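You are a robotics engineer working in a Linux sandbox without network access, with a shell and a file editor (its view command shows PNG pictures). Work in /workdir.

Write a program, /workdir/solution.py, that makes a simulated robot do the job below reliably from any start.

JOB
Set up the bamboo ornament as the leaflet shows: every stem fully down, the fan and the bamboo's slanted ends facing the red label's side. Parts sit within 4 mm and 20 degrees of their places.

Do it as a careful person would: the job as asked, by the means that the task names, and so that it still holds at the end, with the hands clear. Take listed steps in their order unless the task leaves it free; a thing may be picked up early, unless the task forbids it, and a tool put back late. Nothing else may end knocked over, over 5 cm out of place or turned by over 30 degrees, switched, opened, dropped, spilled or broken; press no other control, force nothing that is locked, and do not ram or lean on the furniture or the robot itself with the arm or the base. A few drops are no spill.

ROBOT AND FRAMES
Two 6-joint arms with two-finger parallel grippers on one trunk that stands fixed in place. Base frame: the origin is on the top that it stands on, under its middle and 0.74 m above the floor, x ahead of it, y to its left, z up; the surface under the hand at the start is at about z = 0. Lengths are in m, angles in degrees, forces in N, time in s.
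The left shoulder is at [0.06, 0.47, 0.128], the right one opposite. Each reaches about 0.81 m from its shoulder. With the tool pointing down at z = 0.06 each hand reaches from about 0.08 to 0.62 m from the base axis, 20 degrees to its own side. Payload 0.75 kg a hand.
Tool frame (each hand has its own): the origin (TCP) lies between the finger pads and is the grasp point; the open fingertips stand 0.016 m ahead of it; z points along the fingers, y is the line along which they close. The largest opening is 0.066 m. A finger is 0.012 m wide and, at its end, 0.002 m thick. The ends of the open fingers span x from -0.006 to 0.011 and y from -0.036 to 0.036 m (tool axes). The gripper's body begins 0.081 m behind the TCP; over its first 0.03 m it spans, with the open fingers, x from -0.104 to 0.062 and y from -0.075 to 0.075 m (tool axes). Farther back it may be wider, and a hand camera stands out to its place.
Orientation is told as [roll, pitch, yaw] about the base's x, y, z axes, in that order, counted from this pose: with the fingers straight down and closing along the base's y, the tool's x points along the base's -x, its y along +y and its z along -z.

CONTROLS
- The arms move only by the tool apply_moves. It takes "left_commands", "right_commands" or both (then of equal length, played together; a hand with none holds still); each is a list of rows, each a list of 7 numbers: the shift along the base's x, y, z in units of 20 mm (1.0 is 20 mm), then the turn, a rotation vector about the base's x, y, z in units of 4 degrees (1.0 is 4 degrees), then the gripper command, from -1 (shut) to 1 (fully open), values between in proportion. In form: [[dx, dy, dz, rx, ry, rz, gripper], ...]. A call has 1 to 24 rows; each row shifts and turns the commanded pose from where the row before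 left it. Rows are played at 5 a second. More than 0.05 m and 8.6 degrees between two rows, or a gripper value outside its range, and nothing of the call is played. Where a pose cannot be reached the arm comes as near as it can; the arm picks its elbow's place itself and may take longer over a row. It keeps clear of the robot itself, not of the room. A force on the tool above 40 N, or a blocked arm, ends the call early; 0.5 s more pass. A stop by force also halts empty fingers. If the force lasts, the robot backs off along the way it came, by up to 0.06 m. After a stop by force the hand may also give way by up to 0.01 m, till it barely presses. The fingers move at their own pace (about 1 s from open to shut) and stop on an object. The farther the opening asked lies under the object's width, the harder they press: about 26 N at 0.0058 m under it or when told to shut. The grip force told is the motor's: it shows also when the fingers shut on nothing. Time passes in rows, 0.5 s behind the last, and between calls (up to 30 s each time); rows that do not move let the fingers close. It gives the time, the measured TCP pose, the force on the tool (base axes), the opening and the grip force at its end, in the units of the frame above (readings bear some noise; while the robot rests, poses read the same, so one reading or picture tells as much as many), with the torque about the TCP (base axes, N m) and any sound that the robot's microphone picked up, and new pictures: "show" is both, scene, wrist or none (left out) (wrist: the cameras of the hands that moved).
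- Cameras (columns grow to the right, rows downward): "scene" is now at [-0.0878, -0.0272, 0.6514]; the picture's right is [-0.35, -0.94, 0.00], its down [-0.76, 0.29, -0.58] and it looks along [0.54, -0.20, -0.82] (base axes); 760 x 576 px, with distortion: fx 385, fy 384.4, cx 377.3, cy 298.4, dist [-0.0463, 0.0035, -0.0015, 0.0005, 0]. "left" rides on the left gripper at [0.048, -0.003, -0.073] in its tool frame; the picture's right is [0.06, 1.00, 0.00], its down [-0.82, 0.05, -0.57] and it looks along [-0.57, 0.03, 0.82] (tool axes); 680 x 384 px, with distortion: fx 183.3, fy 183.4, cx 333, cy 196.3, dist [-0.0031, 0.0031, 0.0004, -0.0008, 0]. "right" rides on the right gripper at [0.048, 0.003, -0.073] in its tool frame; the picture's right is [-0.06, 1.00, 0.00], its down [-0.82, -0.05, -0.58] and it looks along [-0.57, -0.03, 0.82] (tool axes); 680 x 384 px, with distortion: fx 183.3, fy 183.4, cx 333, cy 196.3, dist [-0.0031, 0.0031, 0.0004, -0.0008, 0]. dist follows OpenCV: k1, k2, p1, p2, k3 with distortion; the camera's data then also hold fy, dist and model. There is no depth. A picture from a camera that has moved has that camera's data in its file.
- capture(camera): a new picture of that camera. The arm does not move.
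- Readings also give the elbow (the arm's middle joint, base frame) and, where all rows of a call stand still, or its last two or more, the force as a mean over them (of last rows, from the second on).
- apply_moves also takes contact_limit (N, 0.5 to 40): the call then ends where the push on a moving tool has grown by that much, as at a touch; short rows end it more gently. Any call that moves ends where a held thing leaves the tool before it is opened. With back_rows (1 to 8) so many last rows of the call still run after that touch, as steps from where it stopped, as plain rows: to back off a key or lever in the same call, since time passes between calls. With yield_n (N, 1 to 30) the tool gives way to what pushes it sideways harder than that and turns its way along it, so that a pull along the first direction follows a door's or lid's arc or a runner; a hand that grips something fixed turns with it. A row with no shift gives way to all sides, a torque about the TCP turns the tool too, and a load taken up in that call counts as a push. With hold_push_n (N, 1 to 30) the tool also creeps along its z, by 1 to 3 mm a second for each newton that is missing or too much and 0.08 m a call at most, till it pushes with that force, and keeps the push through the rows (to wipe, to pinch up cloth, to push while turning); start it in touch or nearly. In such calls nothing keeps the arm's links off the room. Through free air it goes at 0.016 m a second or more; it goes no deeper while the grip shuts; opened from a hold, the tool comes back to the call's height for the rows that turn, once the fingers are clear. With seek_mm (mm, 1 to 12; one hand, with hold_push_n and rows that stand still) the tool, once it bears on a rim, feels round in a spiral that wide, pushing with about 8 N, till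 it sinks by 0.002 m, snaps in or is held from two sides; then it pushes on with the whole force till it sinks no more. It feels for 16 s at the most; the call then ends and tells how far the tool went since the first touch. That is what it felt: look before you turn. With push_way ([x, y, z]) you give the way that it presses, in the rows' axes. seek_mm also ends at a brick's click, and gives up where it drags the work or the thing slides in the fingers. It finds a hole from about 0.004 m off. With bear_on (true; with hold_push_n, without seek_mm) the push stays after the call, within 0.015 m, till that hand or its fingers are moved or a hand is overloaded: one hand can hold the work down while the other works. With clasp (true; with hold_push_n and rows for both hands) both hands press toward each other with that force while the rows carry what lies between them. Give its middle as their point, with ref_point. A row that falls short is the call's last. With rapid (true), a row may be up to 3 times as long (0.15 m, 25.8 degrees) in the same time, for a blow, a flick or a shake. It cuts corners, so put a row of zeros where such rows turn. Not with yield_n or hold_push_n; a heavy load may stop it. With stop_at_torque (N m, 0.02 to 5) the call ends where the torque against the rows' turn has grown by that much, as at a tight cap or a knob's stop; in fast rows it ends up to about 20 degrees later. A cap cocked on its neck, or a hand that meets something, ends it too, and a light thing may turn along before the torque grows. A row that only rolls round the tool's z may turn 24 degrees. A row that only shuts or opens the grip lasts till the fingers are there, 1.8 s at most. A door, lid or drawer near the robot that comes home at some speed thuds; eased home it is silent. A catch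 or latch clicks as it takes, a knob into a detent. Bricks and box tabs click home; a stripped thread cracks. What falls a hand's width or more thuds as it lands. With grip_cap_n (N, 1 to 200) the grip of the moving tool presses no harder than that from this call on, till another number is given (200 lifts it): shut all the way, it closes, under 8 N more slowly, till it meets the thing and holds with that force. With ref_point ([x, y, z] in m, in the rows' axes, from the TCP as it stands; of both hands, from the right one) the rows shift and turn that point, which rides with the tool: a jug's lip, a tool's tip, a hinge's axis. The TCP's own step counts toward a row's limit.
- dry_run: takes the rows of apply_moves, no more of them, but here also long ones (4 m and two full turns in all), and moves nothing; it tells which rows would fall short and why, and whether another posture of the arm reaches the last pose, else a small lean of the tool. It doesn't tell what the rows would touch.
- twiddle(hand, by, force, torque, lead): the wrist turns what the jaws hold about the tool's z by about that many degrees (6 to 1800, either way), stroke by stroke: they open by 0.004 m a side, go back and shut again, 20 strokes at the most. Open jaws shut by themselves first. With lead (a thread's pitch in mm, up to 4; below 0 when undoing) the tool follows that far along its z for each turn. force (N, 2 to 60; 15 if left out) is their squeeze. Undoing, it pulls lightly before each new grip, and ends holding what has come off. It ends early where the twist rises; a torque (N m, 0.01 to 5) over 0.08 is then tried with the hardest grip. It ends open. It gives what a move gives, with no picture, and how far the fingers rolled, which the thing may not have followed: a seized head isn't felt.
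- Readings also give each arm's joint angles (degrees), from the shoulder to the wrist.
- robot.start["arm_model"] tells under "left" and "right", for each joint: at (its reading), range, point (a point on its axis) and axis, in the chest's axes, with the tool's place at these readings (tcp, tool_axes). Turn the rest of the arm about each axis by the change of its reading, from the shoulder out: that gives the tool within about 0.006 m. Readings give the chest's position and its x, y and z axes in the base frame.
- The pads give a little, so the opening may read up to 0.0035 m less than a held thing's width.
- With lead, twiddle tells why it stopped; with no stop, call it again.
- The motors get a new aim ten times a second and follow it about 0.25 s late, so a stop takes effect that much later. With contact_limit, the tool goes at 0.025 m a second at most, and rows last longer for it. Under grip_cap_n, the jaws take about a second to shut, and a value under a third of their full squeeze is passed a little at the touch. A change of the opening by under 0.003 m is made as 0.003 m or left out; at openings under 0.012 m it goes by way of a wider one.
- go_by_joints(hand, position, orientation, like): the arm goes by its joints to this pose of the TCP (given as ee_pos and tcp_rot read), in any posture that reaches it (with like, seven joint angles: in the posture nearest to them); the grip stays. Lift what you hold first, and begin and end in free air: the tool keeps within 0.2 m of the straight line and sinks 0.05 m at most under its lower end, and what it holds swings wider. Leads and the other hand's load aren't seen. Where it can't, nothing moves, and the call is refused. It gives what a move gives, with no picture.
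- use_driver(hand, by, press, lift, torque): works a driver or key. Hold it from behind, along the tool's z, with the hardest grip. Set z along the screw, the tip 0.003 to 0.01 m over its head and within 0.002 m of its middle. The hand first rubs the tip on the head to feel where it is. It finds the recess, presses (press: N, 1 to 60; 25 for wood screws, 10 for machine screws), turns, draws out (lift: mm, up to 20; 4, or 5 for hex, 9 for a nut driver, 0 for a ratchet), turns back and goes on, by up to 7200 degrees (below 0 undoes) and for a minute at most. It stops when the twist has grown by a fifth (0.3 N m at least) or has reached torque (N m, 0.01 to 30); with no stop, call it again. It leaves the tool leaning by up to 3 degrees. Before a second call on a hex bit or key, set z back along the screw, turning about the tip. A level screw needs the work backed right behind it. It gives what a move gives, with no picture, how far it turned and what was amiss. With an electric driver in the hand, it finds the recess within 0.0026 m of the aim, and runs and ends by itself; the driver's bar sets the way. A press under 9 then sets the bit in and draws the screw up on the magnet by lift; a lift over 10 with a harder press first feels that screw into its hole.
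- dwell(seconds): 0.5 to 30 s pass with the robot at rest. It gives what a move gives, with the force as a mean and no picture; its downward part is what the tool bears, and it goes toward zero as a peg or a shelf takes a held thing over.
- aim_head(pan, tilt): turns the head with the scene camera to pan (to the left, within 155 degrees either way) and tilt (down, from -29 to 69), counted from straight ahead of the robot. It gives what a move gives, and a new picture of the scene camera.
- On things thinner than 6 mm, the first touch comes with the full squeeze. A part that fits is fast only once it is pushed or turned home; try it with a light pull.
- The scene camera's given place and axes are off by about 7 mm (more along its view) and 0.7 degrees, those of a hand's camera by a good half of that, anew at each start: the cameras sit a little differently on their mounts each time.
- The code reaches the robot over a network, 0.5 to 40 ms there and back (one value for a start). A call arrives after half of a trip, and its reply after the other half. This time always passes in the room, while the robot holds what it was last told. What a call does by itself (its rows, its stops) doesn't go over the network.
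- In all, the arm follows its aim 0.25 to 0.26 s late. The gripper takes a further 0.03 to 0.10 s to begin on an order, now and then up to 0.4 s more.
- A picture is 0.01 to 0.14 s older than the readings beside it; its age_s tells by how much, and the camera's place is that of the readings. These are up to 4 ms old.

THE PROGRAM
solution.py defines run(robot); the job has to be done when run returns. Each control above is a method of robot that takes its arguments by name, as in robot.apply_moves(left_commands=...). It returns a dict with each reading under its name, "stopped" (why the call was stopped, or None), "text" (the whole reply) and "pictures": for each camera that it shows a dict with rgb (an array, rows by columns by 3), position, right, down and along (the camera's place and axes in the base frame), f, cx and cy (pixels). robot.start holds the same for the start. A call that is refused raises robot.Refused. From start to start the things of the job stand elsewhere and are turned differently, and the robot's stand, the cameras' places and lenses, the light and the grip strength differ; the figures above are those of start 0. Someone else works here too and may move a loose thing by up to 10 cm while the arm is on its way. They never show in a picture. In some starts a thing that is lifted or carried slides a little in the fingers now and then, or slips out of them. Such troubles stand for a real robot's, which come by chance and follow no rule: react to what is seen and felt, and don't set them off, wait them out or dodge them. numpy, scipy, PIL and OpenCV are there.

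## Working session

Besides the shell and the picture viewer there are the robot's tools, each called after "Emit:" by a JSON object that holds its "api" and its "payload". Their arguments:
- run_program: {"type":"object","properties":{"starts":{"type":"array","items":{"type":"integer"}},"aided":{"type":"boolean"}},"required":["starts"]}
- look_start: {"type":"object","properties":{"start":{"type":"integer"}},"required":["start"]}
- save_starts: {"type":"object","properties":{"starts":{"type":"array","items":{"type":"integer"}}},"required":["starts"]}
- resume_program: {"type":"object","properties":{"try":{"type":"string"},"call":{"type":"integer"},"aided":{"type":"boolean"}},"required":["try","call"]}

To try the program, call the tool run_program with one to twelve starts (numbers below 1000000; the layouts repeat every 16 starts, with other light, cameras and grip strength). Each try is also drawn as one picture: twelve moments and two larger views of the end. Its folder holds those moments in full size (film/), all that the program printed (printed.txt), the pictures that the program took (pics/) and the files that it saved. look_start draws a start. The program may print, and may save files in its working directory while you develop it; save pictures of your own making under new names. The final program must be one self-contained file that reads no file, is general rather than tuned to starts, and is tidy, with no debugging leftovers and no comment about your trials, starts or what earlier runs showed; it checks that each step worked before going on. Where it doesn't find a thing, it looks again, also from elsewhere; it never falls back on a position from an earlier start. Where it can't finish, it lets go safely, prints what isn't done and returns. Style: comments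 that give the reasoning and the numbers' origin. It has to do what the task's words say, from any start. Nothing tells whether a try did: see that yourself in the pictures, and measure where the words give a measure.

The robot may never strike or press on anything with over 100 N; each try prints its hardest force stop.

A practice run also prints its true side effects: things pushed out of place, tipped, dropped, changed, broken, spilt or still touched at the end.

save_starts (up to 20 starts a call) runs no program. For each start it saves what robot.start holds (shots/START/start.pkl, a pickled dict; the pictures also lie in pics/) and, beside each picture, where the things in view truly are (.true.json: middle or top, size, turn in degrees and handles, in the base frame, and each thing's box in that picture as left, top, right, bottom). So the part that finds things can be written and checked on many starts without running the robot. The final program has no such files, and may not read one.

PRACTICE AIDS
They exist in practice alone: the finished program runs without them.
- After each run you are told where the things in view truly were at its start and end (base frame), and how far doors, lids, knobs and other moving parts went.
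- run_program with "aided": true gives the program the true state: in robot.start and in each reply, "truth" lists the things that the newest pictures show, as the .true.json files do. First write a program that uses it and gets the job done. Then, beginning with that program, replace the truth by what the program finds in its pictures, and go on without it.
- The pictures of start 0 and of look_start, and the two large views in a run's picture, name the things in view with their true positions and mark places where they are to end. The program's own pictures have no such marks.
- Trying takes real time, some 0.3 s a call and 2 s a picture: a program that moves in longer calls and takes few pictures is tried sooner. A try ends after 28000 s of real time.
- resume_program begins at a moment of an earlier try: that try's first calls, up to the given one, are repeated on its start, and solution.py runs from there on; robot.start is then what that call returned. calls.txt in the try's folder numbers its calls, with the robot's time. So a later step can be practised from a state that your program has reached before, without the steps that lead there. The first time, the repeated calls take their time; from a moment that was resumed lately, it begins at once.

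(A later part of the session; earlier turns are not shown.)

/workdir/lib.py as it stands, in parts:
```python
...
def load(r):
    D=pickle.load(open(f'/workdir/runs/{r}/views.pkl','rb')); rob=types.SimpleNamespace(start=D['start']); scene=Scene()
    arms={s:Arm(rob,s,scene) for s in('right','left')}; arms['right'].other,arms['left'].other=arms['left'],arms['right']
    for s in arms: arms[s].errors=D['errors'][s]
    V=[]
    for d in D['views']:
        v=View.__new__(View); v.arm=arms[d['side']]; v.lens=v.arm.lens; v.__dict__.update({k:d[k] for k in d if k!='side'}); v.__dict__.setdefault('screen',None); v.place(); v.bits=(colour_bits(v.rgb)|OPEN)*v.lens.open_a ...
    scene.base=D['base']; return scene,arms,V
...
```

```bash
cd /workdir && cat src/h_plan.py
```

```text
# ---------------------------------------------------------------- where to look from

def outlooks(arm, targets, distances, shun_other):
    """Postures, clear of everything, from which the arm's camera has one of the targets in the
    open upper part of its picture. Gives them with the camera's poses."""
    count, rng = len(targets), arm.scene.rng
    roll = rng.uniform(-np.pi, np.pi, count) * (rng.random(count) < 0.5)
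    tools = (tool_facing(rng.uniform(-np.pi, np.pi, count), rng.uniform(0, 85 * DEG, count))
             @ turn(Z, roll))
    cameras = tools @ arm.camera
    pixels = rng.uniform([0.2, 0.16], [0.8, 0.33], (count, 2)) * arm.lens.size
    rays = unit((cameras[:, :3, :3] @ arm.lens.rays(pixels)[..., None])[..., 0])
    tools[:, :3, 3] = targets - rays * rng.uniform(*distances, (count, 1)) - cameras[:, :3, 3]
    q, room = posture(tools, arm.shoulder)
    good = np.flatnonzero(room > 2 * DEG)[:400]
    good = good[arm.clearance(q[good], shun_other=shun_other) > 16 * MM]
    return q[good], tools[good] @ arm.camera


def showing(lens, area, cameras, points, near):
    """How well each camera shows each point, from 0 to 1, and from which direction. Beyond `near`
    things get small; flat views come out dark, and steep ones hide a part's stem under its head."""
    toward = cameras[..., None, :3, 3] - points
    inside = lookup(area, lens.pixels(carry(inverse(cameras), points))) > 0
    slope = np.interp(unit(toward)[..., 2], [0.25, 0.5, 0.87, 1], [0.02, 1, 1, 0.35])
    return inside * slope * np.minimum(1, near / norm(toward)) ** 2, unit(toward)


def offers(arm, points, weights, distances, earlier, solids, shun_other=False):
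    """Outlooks on some points: postures, camera poses, and how much each adds to earlier views.
    A point that has been seen is worth less, and hardly anything from the same direction."""
    targets = points[arm.scene.rng.choice(len(points), 4000, p=weights / weights.sum())]
    q, cameras = outlooks(arm, targets, distances, shun_other)
    near = np.mean(distances)
    # The arm comes to rest a degree or two off, so the points must be well inside the picture.
    area = cv2.erode(arm.lens.open_area(arm.camera, arm.width), np.ones((21, 21), np.uint8))
    gain, directions = showing(arm.lens, area, cameras, points, near)
    for view in earlier:
        seen, direction = showing(view.lens, view.bits, view.camera, points, near)
        alike = np.exp(-norm(directions - direction) ** 2 / 0.6)
        gain *= 1 - seen * view.sees(points, solids) * (0.3 + 0.65 * alike)
    best = np.argsort(-gain @ weights)[:max(60, 4000 // len(points))]
    screen = arm.other.screen(arm.other.ahead[:1]) if shun_other else None
    free = unhidden(cameras[best, :3, 3], points, solids, screen)
    return q[best], cameras[best], (gain[best] * free) @ weights


# ---------------------------------------------------------------- how to hold a part

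AZIMUTHS = np.arange(0, 360, 10) * DEG
BACK_OFF = 45 * MM              # the fingers come and go along their own axis from this far
HOVER = (HOLE_DEPTH + 12) * MM  # over its seat, a part waits 12 mm above the hole
LET_GO = 12 * MM                # it is let go this far above its seat, and slides down the rest
SPARE = 10 * MM                 # the fingers open at least this much wider than what they take
REPICK, HANDOVER = 6, 12        # what these detours cost, on the scale of ease()


class Grasps:
    """The ways to hold a kind of part. Each has a height on its axis, a tilt (0: from the top,
    180: from the foot) and a depth (how far the TCP goes past the axis), and comes in all
    AZIMUTHS round the axis. `tools` are the tool's poses in the part's frame."""

    def __init__(self, kind):
        hold, self.tilt, self.depth = grid(range(len(kind.holds)), np.r_[0:91:10, 110, 130, 155, 180],
                                           [-12, -7, 0]).T
        self.height, half = np.array(kind.holds)[hold.astype(int)].T
        self.width = 2 * half * MM
        self.tools = (along(Z, self.height[:, None] * MM) @ tool_facing(AZIMUTHS, self.tilt[:, None] * DEG)
                      @ along(Z, self.depth[:, None] * MM))
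        # A hold with the fingertips alone is less sure, and so is one from the side: there the
        # part can swing about the line between the pads, and the arm is at its softest.
        self.cost = (self.depth / 9) ** 2 + np.sin(self.tilt * DEG) ** 2
        own = kind.solids(ORIGIN)
        self.usable = np.zeros(self.tools.shape[:2], bool)
        for n, tools in enumerate(self.tools):
            if self.depth[n] < -10 and half[n] > STEM:
                continue
            tools = tools if kind.depth else tools[:1]
            shut, apart = gripper_balls(self.width[n] + 3 * MM), gripper_balls(self.width[n] + SPARE)
            coming = tools[:, None] @ along(Z, np.linspace(0, -BACK_OFF, 4))
            self.usable[n] = ((gaps(carry(tools, shut[:, :3]), shut[:, 3], own).min(-1) > 0)
                              & (gaps(carry(coming, apart[:, :3]), apart[:, 3], own).min((1, 2)) > 4 * MM))

    def rate(self, rating, wanted):
        """Applies a rating to the wanted grasps; gives a table (way, azimuth) of costs."""
        costs = np.full(self.usable.shape, np.inf)
        for width in np.unique(self.width):
            chosen = np.broadcast_to(wanted, costs.shape) & (self.width == width)[:, None]
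            if chosen.any():
                costs[chosen] = rating(self.tools[chosen], width)
        return costs


GRASPS = {kind: Grasps(kind) for kind in set(ORDER)}


def ease(arm, stages, solids, shun_other=False):
    """Rates short straight moves that belong together. A stage is (tool poses, opening).
    Gives a cost for each move, infinite where it cannot be made."""
    q, room = posture(np.array([tools for tools, _ in stages]), arm.shoulder)
    swing, room = np.abs(q - q[0]).max((0, 2)), room.min(0)
    gap = np.where((room > 0) & (swing < 55 * DEG), AMPLE, -1.0)
    for postures, (_, opening) in zip(q, stages):
        alive = np.flatnonzero(gap > 0)
        for some in np.array_split(alive, len(alive) // 600 + 1):
            gap[some] = np.minimum(gap[some], arm.clearance(postures[some], gripper_balls(opening),
                                                            solids, shun_other))
    cost = (6 * np.exp(-gap.clip(0) / (5 * MM)) + 1.5 * np.exp(-room.clip(0) / (7 * DEG))
            + (swing / (35 * DEG)) ** 2)
    return np.where(gap > 1 * MM, cost, np.inf)


def backed_off(tools, share=1.0):
    return tools @ along(Z, -share * BACK_OFF)


def open_stages(tools, width):
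    return [(backed_off(tools, share), width + SPARE) for share in (0, 0.5, 1)]


def best_opening(arm, tool, width, solids):
    """The opening that leaves as much room inside the fingers as outside, up to 14 mm a side."""
    q = posture(backed_off(tool, np.linspace(0, 1, 4)), arm.shoulder)[0]
    return max(np.minimum(width + np.r_[8:29:4] * MM, WIDEST), key=lambda opening: min(
        (opening - width) / 2, arm.clearance(q, gripper_balls(opening), solids).min()))


def placing_ease(arm, part, hole, tools, width):
    """For grasps given as tool poses in the frame of the hole's seat."""
    seat = arm.scene.seat(hole)
    return ease(arm, open_stages(seat @ along(Z, LET_GO) @ tools, width)
                + [(seat @ along(Z, HOVER) @ tools, width)], arm.scene.obstacles(part))


def way_out(part):
    """The shift that frees a part: up its axis out of a hole, else straight up."""
    return (part.frame[:3, 2] if part.upright else Z) * HOVER


def picking_ease(arm, part, tools, width):
    tools = part.frame @ tools
    cost = ease(arm, open_stages(tools, width) + [(shift(way_out(part)) @ tools, width)],
                arm.scene.obstacles(part, LOW_TABLE))
    tips = gripper_balls(width + SPARE)[[0, 3, len(FINGER_BALLS), len(FINGER_BALLS) + 3], :3]
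    return np.where(carry(tools, tips)[..., 2].min(-1) > 2 * MM, cost, np.inf)


def best_of(tables):
    """The cheapest entry of {arm: costs (way, azimuth)}: cost, arm, way, azimuth."""
    arm = min(tables, key=lambda arm: tables[arm].min())
    return tables[arm].min(), arm, *np.unravel_index(tables[arm].argmin(), tables[arm].shape)


class Plan:
    """The costs of bringing a part into its hole. One that no hand can put in facing the right
    way goes in turned and is picked up again. `whim` adds chance, so that a new try differs."""

    def __init__(self, arms, part, hole, whim):
        self.arms, self.part, self.hole = arms, part, hole
        self.grasps = grasps = GRASPS[part.kind]
        self.holding = np.where(grasps.usable, grasps.cost[:, None], np.inf)
        self.holding += whim * arms[0].scene.rng.random(self.holding.shape)
        placing = {arm: grasps.rate(lambda *grasp: placing_ease(arm, part, hole, *grasp),
                                    grasps.usable.any(1, keepdims=True)) for arm in arms}
        count = len(AZIMUTHS)
        # What is left to do once it is in the hole, turned by each of the AZIMUTHS.
        self.turning = np.zeros(count)
        if part.kind.faces:
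            once = REPICK + np.array([min((self.holding + costs + np.roll(costs, -n, 1)).min()
                                          for costs in placing.values()) for n in range(count)])
            once[::count // part.kind.faces] = 0
            self.turning = np.min([once[n] + np.roll(once, n) for n in range(count)], 0)
        # What is left to do once a hand has it in each grasp.
        self.home = {arm: np.min([np.roll(costs, -n, 1) + self.turning[n] for n in range(count)], 0)
                     for arm, costs in placing.items()}

    def taking_over(self, taker, tool, width):
        """The costs (way, azimuth) of taking the part out of a hand that has it at `tool`.
        If the taker cannot place it either, it hands it back in another grasp."""
        giver = np.vstack([np.c_[carry(frame, balls[:, :3]), balls[:, 3]] for frame, opening in
                           open_stages(tool, width)[::2] for balls in [gripper_balls(opening)]])

        def rating(tools, width):
            balls = gripper_balls(width + SPARE)
            centres = carry(np.array([tools, backed_off(tools, 0.6)]), balls[:, :3])
            gap = gaps(centres, balls[:, 3], [], (giver[:, :3], giver[:, 3])).min((0, 2))
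            return np.where(gap > 4 * MM, 8 * np.exp(-gap.clip(0) / (6 * MM)), np.inf)

        costs = self.holding + np.minimum(self.home[taker], 2 * HANDOVER)
        draw = costs + 5 * taker.scene.rng.random(costs.shape)
        return costs + self.grasps.rate(rating, np.isfinite(costs) & (draw <= np.sort(draw, None)[800]))

    def first_grasp(self):
        """Cost, arm, way and azimuth of the best way to pick the part up."""
        grasps = self.grasps
        picking = {arm: self.holding + grasps.rate(lambda *grasp: picking_ease(arm, self.part, *grasp),
                                                   grasps.usable) for arm in self.arms}
        totals = {arm: picking[arm] + self.home[arm] for arm in self.arms}
        if best_of(totals)[0] > HANDOVER + 6:
            for arm, costs in picking.items():
                for way in np.argsort(costs.min(1))[:14]:
                    grasp = way, costs[way].argmin()
                    if np.isfinite(costs[grasp]):
                        rest = self.taking_over(arm.other, grasps.tools[grasp], grasps.width[way]).min()
                        totals[arm][grasp] = min(totals[arm][grasp], costs[grasp] + HANDOVER + rest)
        return best_of(totals)

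    def seating(self):
        """Cost and turn of the best way to put the part in as it is held."""
        arm = self.part.holder
        costs = self.turning + placing_ease(arm, self.part, self.hole,
                                            turn(Z, AZIMUTHS) @ inverse(self.part.grip), arm.width)
        return costs.min(), AZIMUTHS[costs.argmin()]

    def meeting(self):
        """Where both hands can have the held part: its frame, and the taker's way and azimuth."""
        giver, taker, grasps = self.part.holder, self.part.holder.other, self.grasps
        rng, solids, held = giver.scene.rng, giver.scene.obstacles(), inverse(self.part.grip)
        costs, found = self.taking_over(taker, held, giver.width), []
        for grasp in zip(*np.unravel_index(np.argsort(costs, None)[:30], costs.shape)):
            # Between the arms and low, so that it would not fall far.
            frames = (pose(Rotation.random(3000, rng).as_matrix(),
                           rng.uniform([0.15, -0.2, 0.1], [0.42, 0.2, 0.3], (3000, 3)))
                      @ along(Z, -self.part.kind.heart * MM))
            hands = (giver, held, giver.width), (taker, grasps.tools[grasp], grasps.width[grasp[0]])
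            for arm, tool, _ in hands:
                frames = frames[posture(frames @ tool, arm.shoulder)[1] > 5 * DEG]
            frames = frames[giver.clearance(posture(frames @ held, giver.shoulder)[0], shun_other=False) > 20 * MM]
            if len(frames):
                total = (costs[grasp] + 4 * frames[:, 2, 3]
                         + sum(ease(arm, open_stages(frames @ tool, width), solids) for arm, tool, width in hands))
                found.append((total.min(), frames[total.argmin()], *grasp))
        cost, *best = min(found, key=lambda entry: entry[0], default=[np.inf])
        if not np.isfinite(cost):
            raise Trouble(f"the {self.part.kind.name} cannot be handed over as it is held")
        return best


def resting_place(part):
    """The tool pose that lays a held part as low as it can on a free piece of the table."""
    arm, count = part.holder, 6000
    rng, solids = arm.scene.rng, arm.scene.obstacles(table=LOW_TABLE)
    tools = (tool_facing(rng.uniform(-np.pi, np.pi, count), rng.uniform(0, 80 * DEG, count))
             @ turn(Z, rng.uniform(-np.pi, np.pi, count)))
    balls = arm.on_tool()
    lowest = (carry(tools, balls[:, :3])[..., 2] - balls[:, 3]).min(1)
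    tools[:, :3, 3] = np.c_[rng.uniform([0.1, -0.35], [0.45, 0.12], (count, 2)), 3 * MM - lowest]
    tools = tools[posture(tools, arm.shoulder)[1] > 0]
    own = part.balls_in(part.grip)
    centres = carry(tools, own[:, :3])
    cost = (ease(arm, open_stages(tools, arm.width) + [(shift(HOVER * Z) @ tools, arm.width)], solids)
            + centres[..., 2].mean(1) / (5 * MM)
            + (AMPLE - gaps(centres, own[:, 3], solids[:-1]).min(1)) / (2 * MM))
    if not np.isfinite(cost).any():
        raise Trouble(f"there is no room to put the {part.kind.name} down")
    return tools[cost.argmin()]
```

```bash
cd /workdir && cat src/i_job.py; cat dev/trace.py; cat summ.py
```

```text
# ---------------------------------------------------------------- the job

CELLS = grid(np.arange(0.05, 0.62, 0.04), np.arange(-0.6, 0.2, 0.04), [0.03])  # the table, in spots
CLOSE, FAR = (0.11, 0.22), (0.2, 0.42)  # distances to look from


class Job:
    def __init__(self, robot):
        self.scene = Scene()
        self.arms = [Arm(robot, side, self.scene) for side in ("right", "left")]
        self.arms[0].other, self.arms[1].other = self.arms[::-1]

    @property
    def held(self):
        return self.arms[0].load or self.arms[1].load

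    # ------------------------------------------------------------ looking

    def look_at(self, points, distances, earlier=(), weights=None, without=None, arms=None, merit=None):
        """Takes the view of some points that adds most to earlier ones. Gives None if there is
        none. An arm that holds a part stays where it is; an idle one gets out of the way."""
        weights = np.ones(len(points)) if weights is None else weights
        choices = []
        for arm in arms or [arm for arm in self.arms if not arm.load]:
            q, cameras, gain = offers(arm, points, weights, distances, earlier,
                                      self.scene.things(without), bool(arm.other.load))
            gain *= (merit(q, cameras) if merit else 1) / (1 + 0.2 * norm((q - arm.q) * arm.LEVERS))
            choices += [(gain[n], arm, q[n]) for n in np.argsort(-gain)[:4] if gain[n] > 0]
        for _, arm, q in sorted(choices, key=lambda choice: -choice[0]):
            try:
                if not arm.other.load:
                    arm.make_room()
                return arm.travel(q, picture=True)
            except NoWay:
                continue
        return None

    def survey(self):
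        """Looks the table over with both hand cameras. Most views also show the base's holes,
        from postures as different as can be, and so tell how each arm's readings are off."""
        scene, views, sightings = self.scene, [], []
        for arm, wanted in zip(self.arms, (9, 6)):
            def merit(q, cameras):
                been = [view.reading[0] for view in views if view.arm is arm]
                novelty = np.minimum(cdist(q, been).min(1), 1.6) if been else 1
                if scene.base is None:
                    return novelty
                mouths = carry(scene.base, HOLE_MOUTHS)
                seen, directions = showing(arm.lens, arm.lens.open_area(arm.camera, arm.width),
                                           cameras, mouths, 0.27)
                return novelty * (0.1 + seen.min(1) * (directions[:, 0, 2] > 0.6))

            for _ in range(2 * wanted + 4):
                if sum(sighting[0].arm is arm for sighting in sightings) >= wanted:
                    break
                points, weights = CELLS, np.ones(len(CELLS))
                if scene.base is not None:
                    points = np.vstack([CELLS, carry(scene.base, HOLE_MOUTHS)])
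                    weights = np.r_[weights, [len(CELLS) / len(HOLES) / 2] * len(HOLES)]
                view = self.look_at(points, FAR, views, weights, arms=[arm], merit=merit)
                if view:
                    views.append(view)
                    holes = find_holes(view)
                    if holes:
                        sightings.append((view, *holes))
                        scene.base, _ = calibrate(self.arms, sightings)
        for view in views:
            view.place()
        sightings = [(view, *holes) for view in views if (holes := find_holes(view))]
        if any(sum(sighting[0].arm is arm for sighting in sightings) < 3 for arm in self.arms):
            raise Trouble("the base was not found")
        _, misfits = calibrate(self.arms, sightings)
        limit = max(1.1, np.median(misfits))
        scene.base, _ = calibrate(self.arms, [s for s, misfit in zip(sightings, misfits) if misfit <= limit])
        for view in views:
            view.place()
        scene.leaflet = find_leaflet(views, scene)
        self.take_stock(views)

    def take_stock(self, views):
        """Finds the lost parts in these views, and takes more of them till all are sure: close
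        ones of what is doubtful, and others from wherever the table has been seen least."""
        scene = self.scene
        wanted = sorted((part for part in scene.parts if part.lost), key=lambda part: -part.kind.length)
        for rounds_left in range(5, -1, -1):
            doubtful = []
            for part in (part for part in wanted if part.lost):
                fit = find_part(part, views, scene)
                if fit and fit.merit > part.kind.plain * np.interp(rounds_left, [0, 4], [0.62, 0.8]):
                    part.put(fit.frame)
                elif fit:
                    doubtful.append(axis_points(part.kind, fit.frame))
            find_stands(views, scene)
            scene.mind_the_lost()
            if not (rounds_left and any(part.lost for part in scene.parts)):
                break
            for points, distances in [(points, CLOSE) for points in doubtful * 2] + [(CELLS, FAR)]:
                view = self.look_at(points, distances, views)
                views += [view] if view else []
        # Now that it is known what hides what, all can be measured better.
        for part in (part for part in wanted if not part.lost):
            fit = fit_standing(part.kind, part.frame, views, scene, scene.things(part))
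            if borne_out(fit):
                part.put(fit.frame)

    def search(self):
        """Something is not where it was. Looks the table over anew, most of all around the last
        places of what is missing, and gives up all that the new views speak against."""
        scene, views = self.scene, []
        scene.unseen = []
        self.withdraw()
        for arm in self.arms:
            arm.set_opening(WIDEST)
        scene.mind_the_lost()
        weights = 0.2 + sum(np.exp(-(norm(CELLS - part.place[:3, 3]) / 0.13) ** 2)
                            for part in scene.parts if part.lost and part.place is not None)
        for _ in range(5):
            view = self.look_at(CELLS, (0.16, 0.34), views, weights * np.ones(len(CELLS)))
            views += [view] if view else []
        track_base(views, scene)
        for part in scene.standing():
            part.lost = absent(part, self.fit(part, part_guess(part.kind, part.frame, 2, 2, 8), views), views, scene)
        for half, stand in list(scene.stands.items()):
            del scene.stands[half]
            guess = level_guess(stand.frame @ along(Z, -STAND_TOP / 2 * MM), 2, 2)
            if not belied(Fitter(STANDS[half], guess, views, scene.things()).locate(scene.rng)):
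                scene.stands[half] = stand
        self.take_stock(views)

    def fit(self, part, guess, views, by_colour=False):
        scene = self.scene
        return Fitter(part.kind.look, guess, views, scene.things(part), scene.looks(part)).locate(scene.rng, by_colour)

    def verify(self, parts, views):
        """Measures parts in their holes. More views are taken of one that seems to be amiss."""
        scene = self.scene
        track_base(views, scene)
        for part in parts:
            hole, points = scene.hole_of(part), axis_points(part.kind, part.frame)
            guess = Guess(part.frame, part.frame, (0.7, 0.7, 4), (2, 2, 12 if part.kind.faces else 0))
            for more in (True, True, False):
                nearest = best_views(views, points, 4)
                fit = self.fit(part, guess, nearest)
                if borne_out(fit):
                    part.put(fit.frame)
                if not more or borne_out(fit) and scene.done(hole):
                    break
                view = self.look_at(points, CLOSE, views, without=part)
                if view:
                    views.append(view)
                    track_base([view], scene)
            part.lost = absent(part, fit, nearest, scene)

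    def inspect(self):
        """Goes over the whole ornament from several sides: a later part may have upset an earlier."""
        parts, views = [part for part in self.scene.parts if self.scene.hole_of(part) is not None], []
        points = np.vstack([part.point([45, part.kind.length - 15]) for part in parts])
        for _ in range(4):
            view = self.look_at(points + 25 * MM * Z, (0.15, 0.26), views)
            views += [view] if view else []
        self.verify(parts, views)

    # ------------------------------------------------------------ handling

    def pick(self, arm, part, way, azimuth):
        """Takes a part up, or out of the other hand."""
        scene, kind, giver = self.scene, part.kind, part.holder
        grasp, width = GRASPS[kind].tools[way, azimuth], GRASPS[kind].width[way]
        if not giver:
            arm.make_room()
        arm.get_clear()
        arm.set_opening(width + 2 * SPARE if giver else
                        best_opening(arm, part.frame @ grasp, width, scene.obstacles(part, LOW_TABLE)))
        views = [arm.travel(posture(backed_off(part.frame @ grasp), arm.shoulder)[0], picture=True)]
        if giver:
            if not self.measure(part, views + [giver.look()]):
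                raise Trouble(f"the {kind.name} is not seen between the hands")
        else:
            fit = self.fit(part, part_guess(kind, part.frame, 2, 2, 6), views)
            if borne_out(fit):
                part.put(fit.frame)
            elif absent(part, fit, views, scene):
                part.lost = True
                raise Trouble(f"the {kind.name} is not where it was")
        tool = part.frame @ grasp
        arm.settle(backed_off(tool), (4, 3, 12))
        arm.glide(backed_off(tool, 0.4))
        arm.glide(tool)
        arm.settle(tool, (2.5, 2, 2.5))
        opening = arm.opening
        arm.set_opening(0)
        if not arm.grips(width):
            self.let_go(arm, opening)
            if not giver:
                part.lost = True
            raise Trouble(f"the fingers did not close on the {kind.name}")
        out = way_out(part)
        part.pass_to(arm)
        # The fingers have centred it.
        part.grip[1, 3] -= carry(part.grip, GRASPS[kind].height[way] * MM * Z[None])[0, 1]
        if giver:
            self.let_go(giver, giver.width + 2 * SPARE)
        else:
            arm.lift(out)

    def let_go(self, arm, opening, picture=False):
        arm.set_opening(opening)
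        if arm.load:
            arm.load.pass_to(None)
        return arm.glide(backed_off(arm.tool), picture)

    def measure(self, part, views):
        """Finds out how a held part sits in the fingers; tells whether the views show that."""
        fit = self.fit(part, grip_guess(part, 1), views)
        if fit.merit < SURE:
            fit = max(fit, self.fit(part, grip_guess(part, 3), views, by_colour=True), key=lambda fit: fit.merit)
        if borne_out(fit):
            part.put(fit.frame)
        return borne_out(fit)

    def sight(self, part, hole, watching):
        """Measures a held part against the base, with its own hand's camera and with the other
        one. That looks on from the side; it goes there first unless it is `watching` already."""
        scene, arm, base = self.scene, part.holder, self.scene.base
        # It should see the foot now, the stem and the head on their way in, and some of the base.
        points = np.vstack([part.point([3]), carry(scene.seat(hole), np.outer(
            HOLE_DEPTH + np.r_[4, 13, 26, 42, 12 + part.kind.heart], Z * MM)),
            carry(base, HOLE_MOUTHS + 4 * MM * Z)])
        weights = np.r_[1, 3, 3, 1.5, 1, 1.5, [0.25] * len(HOLES)]
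        views = [arm.look(), arm.other.look()] if watching else [arm.look()]
        for stays in (watching, False, False):
            view = None if stays else self.look_at(points, CLOSE, views, weights)
            views += [view] if view else []
            track_base(views, scene)
            if np.abs(carry(scene.base, HOLE_MOUTHS) - carry(base, HOLE_MOUTHS)).max() > 10 * MM:
                raise Trouble("the base has been moved")
            if self.measure(part, views):
                return
        raise Unseen(f"the {part.kind.name} is not seen in the fingers")

    def lower(self, part, hole, aside):
        """Lowers a part into its hole in short steps, steering its foot to a point `aside` from
        the middle. The joints give about a millimetre for a newton, so a foot that lands on the
        rim shows as steps that fall short."""
        arm, mouth = part.holder, carry(self.scene.base, HOLE_MOUTHS)[hole]
        aim, inside, waits, owed = mouth + aside, False, 0, 0
        for _ in range(18):
            foot = part.point(0)
            height = foot[2] - mouth[2]
            if height < LET_GO - (HOLE_DEPTH - 2) * MM:
                return
            if height < -3 * MM and not inside:
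                aim, inside = foot, True  # the hole has shown where it truly is
            miss = (aim - foot) * [1, 1, 0]
            if norm(miss) < (0.8 if inside else 0.5) * MM or -3 * MM < height < 1 * MM:
                miss[:] = 0  # on the rim, a sideways move would drag the base along
            down = 3.5 * MM if -5 * MM < height < 9 * MM else 5.5 * MM
            if 0 < height < 5 * MM and norm(miss) > 1.1 * MM and waits < 3:
                down, waits = 0, waits + 1
            arm.nudge(miss - down * Z)
            short = down - (foot[2] - part.point(0)[2])
            owed = owed + short if short > 0.4 * down else 0
            if owed > 6 * MM:
                arm.nudge(0.6 * owed * Z)
                return

    def insert(self, part, hole, turned):
        scene, arm = self.scene, part.holder

        def tool_at(height):
            return scene.seat(hole) @ turn(Z, turned) @ along(Z, height) @ inverse(part.grip)

        # It arrives well clear of its neighbours, as it is not yet known just how it is held.
        arm.make_room()
        arm.other.set_opening(WIDEST)
        arm.travel(posture(arm.clear_of(tool_at(HOVER), 10 * MM), arm.shoulder)[0])
        arm.ahead = [tool_at(HOVER), tool_at(LET_GO), backed_off(tool_at(LET_GO))]
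        self.sight(part, hole, watching=False)
        arm.settle(tool_at(HOVER + 10 * MM), (3, 3, 3))
        arm.glide(tool_at(HOVER))
        self.sight(part, hole, watching=True)
        # A hole takes a foot that is up to 1.8 mm off. If it does not, other views are tried, and
        # then points all round.
        for peck in range(7):
            self.lower(part, hole, turn(Z, peck * 90 * DEG)[:3, 0] * (1.8 * MM if peck > 2 else 0))
            self.sight(part, hole, watching=peck != 1)
            height = part.point(0)[2] - HOLE_FLOOR * MM
            if height < (HOLE_DEPTH - 9) * MM:
                break
            arm.lift((HOVER - height) * Z)
            arm.settle(tool_at(HOVER), (3, 3, 4))
        else:
            raise Trouble(f"the {part.kind.name} did not go into its hole")
        view = self.let_go(arm, best_opening(arm, arm.tool, arm.width + 2 * MM, scene.obstacles()), picture=True)
        arm.ahead = []
        part.put(scene.seat(hole) @ turn(Z, heading(part.frame) - heading(scene.base)))
        self.verify([part], [view, arm.other.look()])

    def hand_over(self, plan):
        part, giver = plan.part, plan.part.holder
        frame, way, azimuth = plan.meeting()
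        giver.make_room()
        giver.travel(posture(frame @ inverse(part.grip), giver.shoulder)[0])
        self.pick(giver.other, part, way, azimuth)

    def put_down(self, part):
        """Lays a held part on the table. It may roll, so it has to be looked for afterwards."""
        arm, tool = part.holder, resting_place(part)
        arm.make_room()
        arm.travel(posture(shift(HOVER * Z) @ tool, arm.shoulder)[0])
        arm.glide(tool)
        self.let_go(arm, min(arm.width + 2 * SPARE, WIDEST))
        part.lost = True

    # ------------------------------------------------------------ the whole of it

    def advance(self, hole, whim):
        """Takes the next step toward filling a hole."""
        scene, kind = self.scene, ORDER[hole]
        if self.held and self.held.kind is not kind:
            self.put_down(self.held)
        parts = [part for part in scene.parts if part.kind is kind
                 and not (scene.hole_of(part) is not None and scene.done(scene.hole_of(part)))]
        if not self.held and (scene.unsure or all(part.lost for part in parts)):
            self.search()
            return
        if self.held:
            plan = Plan(self.arms, self.held, hole, whim)
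        else:
            parts = [part for part in parts if part is scene.part_in(hole)] or parts
            plans = [Plan(self.arms, part, hole, whim) for part in parts if not part.lost]
            (cost, arm, way, azimuth), plan = min(((plan.first_grasp(), plan) for plan in plans),
                                                  key=lambda entry: entry[0][0])
            if not np.isfinite(cost):
                plan.part.lost = True
                raise Trouble(f"no way was found to take the {kind.name}")
            self.pick(arm, plan.part, way, azimuth)
        cost, turned = plan.seating()
        if np.isfinite(cost):
            self.insert(plan.part, hole, turned)
        else:
            self.hand_over(plan)

    def recover(self, trouble):
        """Takes note of a part that has left the fingers, and draws a held one out of the base."""
        print("Trying again:", trouble)
        for arm in self.arms:
            arm.ahead, part = [], arm.load
            if part:
                arm.call("dwell", seconds=1)  # emptied fingers take that long to shut
            if part and arm.emptied():
                part.pass_to(None)
                part.lost = True
            elif part and isinstance(trouble, Unseen):
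                self.put_down(part)
            elif part:
                foot = carry(inverse(self.scene.base), part.point([0]))[0]
                below = HOLE_FLOOR * MM + HOVER - foot[2]
                if np.abs(foot[:2]).max() < BASE_HALF * MM and below > 0:
                    arm.lift(below * Z)

    def fill(self, hole):
        troubles = 0
        for _ in range(16):
            if self.scene.done(hole):
                return
            try:
                self.advance(hole, whim=min(0.7 * troubles, 3))
            except Trouble as trouble:
                troubles += 1
                try:
                    self.recover(trouble)
                except Trouble as further:
                    print("Still in trouble:", further)
        if not self.scene.done(hole):
            raise Trouble(f"the {ORDER[hole].name} could not be set")

    def missing(self):
        return [hole for hole in range(len(HOLES)) if not self.scene.done(hole)]

    def build(self):
        self.survey()
        for _ in range(3):
            for hole in self.missing():
                self.fill(hole)
            self.inspect()
            if not self.missing():
                return

    def withdraw(self):
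        for arm in self.arms:
            arm.make_room()

    def leave(self):
        """Lets go of what is still held, and takes both hands away."""
        if self.held:
            self.put_down(self.held)
        self.withdraw()


def run(robot):
    job = Job(robot)
    for stage in job.build, job.leave:
        try:
            stage()
        except Trouble as trouble:
            print("Giving up:", trouble)
    missing = [ORDER[hole].name for hole in job.missing()]
    print("Not in place: " + ", ".join(missing) if missing else "The ornament is set up.")


# ======== development trace (not part of the final program)
import pickle, time, os, functools, traceback
np.set_printoptions(precision=1, suppress=True, linewidth=250)
_LOG = []
def log(*a):
    if not _LOG: _LOG.append(open('log.txt', 'w'))
    print(*a, file=_LOG[0], flush=True)
_T = dict(views=[], moves=[], fits=[], time=0, truth=[], job=None, depth=0, calls=0)
_NAMES = {'purple kale rosette': 'kale rosette'}
def dv(a, b): return difference(a, b) / ([MM] * 3 + [DEG] * 3)
def _state(sc):
    return dict(base=sc.base, leaflet=sc.leaflet, stands={h: s.frame for h, s in sc.stands.items()},
                parts=[(None if p.frame is None else p.frame.copy(), p.lost, p.holder and p.holder.side) for p in sc.parts])
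_call = Arm.call
def _call2(self, control, **k):
    r = _call(self, control, **k); _T['time'] = r['time']; _T['calls'] += 1
    if r.get('truth'): _T['truth'] = r['truth']
    if r.get('heard'): log('   HEARD', r['heard'], r['time'], 'call', _T['calls'])
    if r.get('stopped'): log('   STOPPED', r['stopped'], r['time'], 'call', _T['calls'], self.width, self.force)
    _T['reply'] = r; _T['moves'].append((self.side, k.get(self.side + '_commands'), self.reading, self.force, self.width, r['time'], r['stopped'], _T.get('tag'), self.load and self.load.kind.name))
    return r
Arm.call = _call2
_vinit = View.__init__
def _vinit2(self, arm, reply):
    _vinit(self, arm, reply); self.n = len(_T['views'])
    _T['views'].append(dict(tag=_T.get('tag', ''), side=arm.side, reading=self.reading, opening=self.opening, screen=self.screen, call=_T['calls'],
                            jpg=cv2.imencode('.png', self.rgb)[1], truth=reply.get('truth'), t=reply['time'], state=_state(arm.scene)))
View.__init__ = _vinit2
def _truth_of(part):
    sc = _T['job'].scene
    c = [t for t in _T['truth'] if _NAMES.get(t['name'], t['name']) == part.kind.name]
    b = [t for t in _T['truth'] if t['name'] == 'ornament base']
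    if b: _T['off'] = sc.base[:3, 3] - np.array(b[0]['centre']) * [1, 1, 0]
    if not c or part.frame is None or 'off' not in _T: return ''
    L = {PINE: 128, BERRY: 118, PLUM: 125, KALE: 76}.get(part.kind, part.kind.length)
    mine = part.point(L / 2); t = min(c, key=lambda t: norm(t['centre'] + _T['off'] - mine))
    return 'TRUE %s tilt %s/%.0f yaw %s/%.0f' % ((t['centre'] + _T['off'] - mine) / MM, t.get('tilt'), np.arccos(part.frame[2, 2]) / DEG, t.get('yaw'), heading(part.frame) / DEG)
_locate = Fitter.locate
def _locate2(self, rng, by_colour=False):
    f = _locate(self, rng, by_colour); guess, views = self.guess, self.views
    name = next((k.name for k in ORDER if k.look is self.look), 'block')
    _T['fits'].append(dict(name=name, views=[getattr(v, 'n', -1) for v in views], cams=[v.camera for v in views], guess=guess.frame, pivot=guess.pivot, spread=guess.spread, frame=f.frame, support=f.merit, tag=_T.get('tag')))
    if _T.get('tag') not in ('take_stock', 'survey'):
        extra = ''
        if _T.get('part') is not None and _T['part'].kind.look is self.look:
            p = _T['part']; q = Part(p.kind, f.frame); extra = _truth_of(q)
            if not p.holder: extra += ' col %.2f' % agreement(self.look, f.frame[None], views, [v.sees(carry(f.frame, self.look.points), self.solids) for v in views])[0]
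        log('      fit#%d' % (len(_T['fits']) - 1), name[:5], [getattr(v, 'n', -1) for v in views], '%.2f/%d' % (f.merit, f.count), f.steps * guess.spread / ([MM] * 3 + [DEG] * 3), extra)
    return f
Fitter.locate = _locate2
_jfit = Job.fit
def _jfit2(self, part, *a, **k):
    _T['part'] = part
    try: return _jfit(self, part, *a, **k)
    finally: _T['part'] = None
Job.fit = _jfit2
_find_part = find_part
def find_part(part, views, scene):
    f = _find_part(part, views, scene)
    log('    find', part.kind.name, len(views), f and '%.2f/%d' % (f.merit, f.count), f and f.frame[:3, 3] / MM, f and f.frame[:3, 2])
    return f
_calibrate = calibrate
def calibrate(arms, s):
    r = _calibrate(arms, s); _T['cal'] = r[1]; return r
_track = track_base
def track_base(views, scene):
    b = scene.base; r = _track(views, scene); d = dv(b, scene.base)[[0, 1, 5]]
    if not r or np.abs(d).max() > 1: log('      base', r, d)
    return r
def _wrap(cls, name, before=None, after=None):
    f = getattr(cls, name)
    @functools.wraps(f)
    def g(self, *a, **k):
        old = _T.get('tag'); 
        if before: _T['tag'] = name; log('[%.0f c%d cpu%.0f r%d]' % (_T['time'], _T['calls'], time.process_time(), time.time() % 100000), name, before(self, *a, **k))
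        try: r = f(self, *a, **k)
        finally: _T['tag'] = old
        if after: log('    ', name, '->', after(self, r, *a, **k))
        return r
    setattr(cls, name, g)
def _foot(job, part, hole): return (part.point(0) - carry(job.scene.base, HOLE_MOUTHS)[hole]) / MM
def _stock(j):
    return '\n' + '\n'.join('       %s %s %s' % (p.kind.name, 'LOST' if p.lost else '%s %s %.0f' % (p.frame[:3, 3] / MM, p.frame[:3, 2], heading(p.frame) / DEG), '') for p in j.scene.parts) + '\n       stands %s leaflet %s' % ([(h, s.frame[:2, 3] / MM) for h, s in j.scene.stands.items()], j.scene.leaflet is not None and (j.scene.leaflet[:2, 3] / MM, round(heading(j.scene.leaflet) / DEG)))
_wrap(Job, 'survey', lambda j: '', lambda j, r: (_T['cal'].round(2).tolist(), j.scene.base[:2, 3] / MM, heading(j.scene.base) / DEG, [a.errors[:6] / DEG for a in j.arms]))
_wrap(Job, 'take_stock', lambda j, v: len(v), lambda j, r, v: _stock(j))
_wrap(Job, 'search', lambda j: '')
_wrap(Job, 'inspect', lambda j: '', lambda j, r: j.missing())
_wrap(Job, 'fill', lambda j, h: '================ %d %s' % (h, ORDER[h].name))
_wrap(Job, 'pick', lambda j, arm, p, w, a: (arm.side, p.kind.name, 'h%d t%d d%d az%d' % (GRASPS[p.kind].height[w], GRASPS[p.kind].tilt[w], GRASPS[p.kind].depth[w], a * 10), _truth_of(p)),
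      lambda j, r, arm, p, w, a: 'width %.1f force %s' % (arm.width / MM, arm.force))
_wrap(Job, 'insert', lambda j, p, h, t: (p.holder.side, 'turned %.0f' % (t / DEG)))
_wrap(Job, 'hand_over', lambda j, p: '')
_wrap(Job, 'put_down', lambda j, p: '')
_wrap(Job, 'recover', lambda j, t: ('TROUBLE', t, [a.width for a in j.arms]))
_wrap(Job, 'sight', None, lambda j, r, p, h, watching: 'foot %s axis %s' % (_foot(j, p, h), p.frame[:2, 2] / DEG))
_wrap(Job, 'verify', None, lambda j, r, ps, v: '; '.join('%s %s z %.1f yaw %.0f' % (p.kind.name[:5], 'LOST' if p.lost else '', p.frame[2, 3] / MM - HOLE_FLOOR, wrapped(heading(p.frame) - heading(j.scene.base)) / DEG) for p in ps))
_wrap(Plan, 'first_grasp', None, lambda p, r: 'cost %.1f' % r[0])
_wrap(Plan, 'seating', None, lambda p, r: 'cost %.1f' % r[0])
_lower, _nudge, _settle, _setop = Job.lower, Arm.nudge, Arm.settle, Arm.set_opening
def _lower2(self, part, hole, aside):
    _T['low'] = (self, part, hole); _T['steps'] = []
    try: return _lower(self, part, hole, aside)
    finally: _T['low'] = None; log('     lower', ' '.join(_T['steps']))
def _nudge2(self, offset):
    _nudge(self, offset)
    if _T.get('low'): _T['steps'].append('(%.1f %.1f %.1f|%.1f)' % (*_foot(*_T['low']), self.force[2]))
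def _settle2(self, goal, within):
    a = dv(ORIGIN, inverse(goal) @ self.tool); n = _T['calls']; _settle(self, goal, within)
    log('       settle', a, _T['calls'] - n, dv(ORIGIN, inverse(goal) @ self.tool))
def _setop2(self, o):
    _setop(self, o)
    if o == 0: log('       shut %.1f' % (self.width / MM), _T['reply'][self.side + '_grasp_force'])
Job.lower, Arm.nudge, Arm.settle, Arm.set_opening = _lower2, _nudge2, _settle2, _setop2
_jinit = Job.__init__
def _jinit2(self, robot): _jinit(self, robot); _T['job'] = self
Job.__init__ = _jinit2
_run = run
def run(robot):
    try: _run(robot)
    except Exception: log(traceback.format_exc()); raise
    finally:
        j = _T['job']; log('END', _T['time'], _T['calls'], 'pictures', len(_T['views']), 'cpu', time.process_time(), 'r', time.time() % 100000, j.missing())
        pickle.dump(dict(views=_T['views'], fits=_T['fits'], moves=_T['moves'], errors={a.side: a.errors for a in j.arms}, start=robot.start, base=j.scene.base), open('views.pkl', 'wb'))
import sys,re,glob,numpy as np
for d in sorted(glob.glob(f'/workdir/runs/{sys.argv[1]}*')):
    try: L=open(d+'/log.txt').read().split('\n')
    except: continue
    print('##',d.split('/')[-1],[l for l in L if l.startswith('END')][:1]); cur='';pecks=0
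    for n,l in enumerate(L,1):
        o=None
        if ' fill =' in l: cur=l.split('= ')[-1][:7]; pecks=0
        if re.search(r'recover|HEARD|STOPPED|hand_over|put_down|\] search|base False|base True|LOST|Traceback|Error',l): o=l
        m=re.search(r'fit#\d+ (\w+).*? ([\d.]+)/(\d+) \[.*?\]( TRUE \[(.*?)\] tilt (\S+)/(\S+))?',l)
        if m and m[1]!='block':
            e=np.array(m[5].split(),float) if m[5] else np.zeros(3)
            if float(m[2])<.6 or np.hypot(*e[:2])>2.6 or abs(e[2])>3.2 or int(m[3])<40: o=l
        if l.strip().startswith('lower'):
            pecks+=1
            z=re.findall(r'(\S+)\|',l)
            if not z or float(z[-1])>-14: o=l
        if 'turned' in l and 'insert' in l and re.match(r'[012]',cur) and 'turned 0' not in l: o=l
        if 'take_stock' in l and '->' not in l and cur: o=l
        if 'inspect ->' in l and '[]' not in l: o=l
        if o: print(' ',n,cur,re.sub(r' +',' ',o.strip())[:190])
```

```bash
cd /workdir && cat dev/exp.py; cat > t49.py <<'EOF'
import pickle,numpy as np
np.set_printoptions(precision=2,suppress=True,linewidth=200)
for s in (1,7,15):
    E=pickle.load(open(f'runs/014_start{s}/exp.pkl','rb'))
    print('start',s,len(E))
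    keys=sorted({(e[0],e[1]) for e in E})
    for k in keys:
        R=[e for e in E if (e[0],e[1])==k]
        cmd=np.array([e[2] for e in R]); rd=np.array([e[3] for e in R]); sg=np.array([e[5] for e in R])
        lead=cmd-sg-rd
        out=[]
        for j in range(6):
            d=np.diff(rd[:,j]); L=lead[1:,j]
            up=L[d>0.1]; dn=L[d<-0.1]
            out.append('%5.2f(%4.2f %4.2f)'%((up.mean()-dn.mean())/2,up.std(),dn.std()) if len(up)>1 and len(dn)>1 else '     --        ')
        print(k,len(R),' '.join(out))
EOF
python t49.py
```

```text
def run(robot):
    import pickle
    job = Job(robot); arm = job.arms[0]; rng = np.random.default_rng(1); out = []
    for P, (pos, az, tilt) in enumerate([((0.34, -0.17, 0.30), 40, 15), ((0.36, -0.17, 0.30), 60, 60)]):
        arm.travel(posture(shift(pos) @ tool_facing(az * DEG, tilt * DEG), arm.shoulder)[0])
        q0 = arm.q; c = np.zeros(6)
        for n in range(110):
            rows = (1, 3)[(n // 28) % 2]
            d = rng.choice([0.15, 0.3, 0.5, 0.8, 1.4], 6) * DEG
            if n % 3 == 0: sign = np.where(rng.random(6) < 0.5 - c / (8 * DEG), 1, -1)
            path = q0 + c + np.outer(np.linspace(0, 1, rows + 1), sign * d); c = c + sign * d
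            T = links(path, arm.shoulder)[0]
            arm.play([[*map(float, s), 1.0] for s in difference(T[:-1], T[1:]) / ([20 * MM] * 3 + [4 * DEG] * 3)])
            out.append((P, rows, c / DEG, (arm.q - q0) / DEG, arm.force, (arm.sag(arm.q[None]) - arm.sag(q0[None]))[0] / DEG))
    pickle.dump(out, open('exp.pkl', 'wb'))
start 1 220
(0, 1) 56  0.27(0.18 0.11)  0.53(0.16 0.30)  0.38(0.25 0.22)  0.16(0.14 0.16)  0.10(0.20 0.21)  0.32(0.16 0.24)
(0, 3) 54  0.27(0.10 0.15)  0.55(0.17 0.14)  0.29(0.32 0.19)  0.13(0.21 0.17)  0.06(0.17 0.22)  0.21(0.25 0.24)
(1, 1) 56  0.24(0.13 0.19)  0.41(0.26 0.21)  0.38(0.17 0.34)  0.02(0.44 0.41)  0.06(0.26 0.19)  0.02(0.44 0.46)
(1, 3) 54  0.23(0.18 0.23)  0.44(0.18 0.23)  0.30(0.18 0.17)  0.04(0.43 0.49)  0.10(0.26 0.28)  0.06(0.47 0.49)
start 7 220
(0, 1) 56  0.36(0.18 0.23)  0.58(0.16 0.37)  0.48(0.31 0.30)  0.16(0.16 0.18)  0.06(0.20 0.30)  0.33(0.19 0.25)
(0, 3) 54  0.30(0.16 0.17)  0.56(0.17 0.19)  0.32(0.26 0.30)  0.14(0.18 0.12)  0.07(0.22 0.20)  0.28(0.20 0.17)
(1, 1) 56  0.28(0.15 0.14)  0.37(0.17 0.24)  0.40(0.29 0.39) -0.06(0.55 0.29)  0.12(0.23 0.25)  0.04(0.51 0.57)
(1, 3) 54  0.31(0.15 0.20)  0.40(0.24 0.23)  0.37(0.20 0.22)  0.02(0.51 0.47)  0.14(0.22 0.20)  0.03(0.52 0.42)
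start 15 220
(0, 1) 56  0.35(0.23 0.14)  0.53(0.13 0.24)  0.50(0.25 0.22)  0.12(0.18 0.21)  0.08(0.18 0.16)  0.27(0.15 0.26)
(0, 3) 54  0.35(0.12 0.10)  0.51(0.24 0.32)  0.33(0.27 0.26)  0.15(0.10 0.15)  0.06(0.22 0.23)  0.23(0.29 0.23)
(1, 1) 56  0.36(0.15 0.16)  0.41(0.16 0.22)  0.40(0.25 0.34)  0.08(0.38 0.55)  0.17(0.26 0.27)  0.04(0.60 0.49)
(1, 3) 54  0.28(0.20 0.24)  0.42(0.18 0.24)  0.42(0.22 0.15)  0.01(0.40 0.45)  0.07(0.29 0.21)  0.07(0.42 0.52)
```

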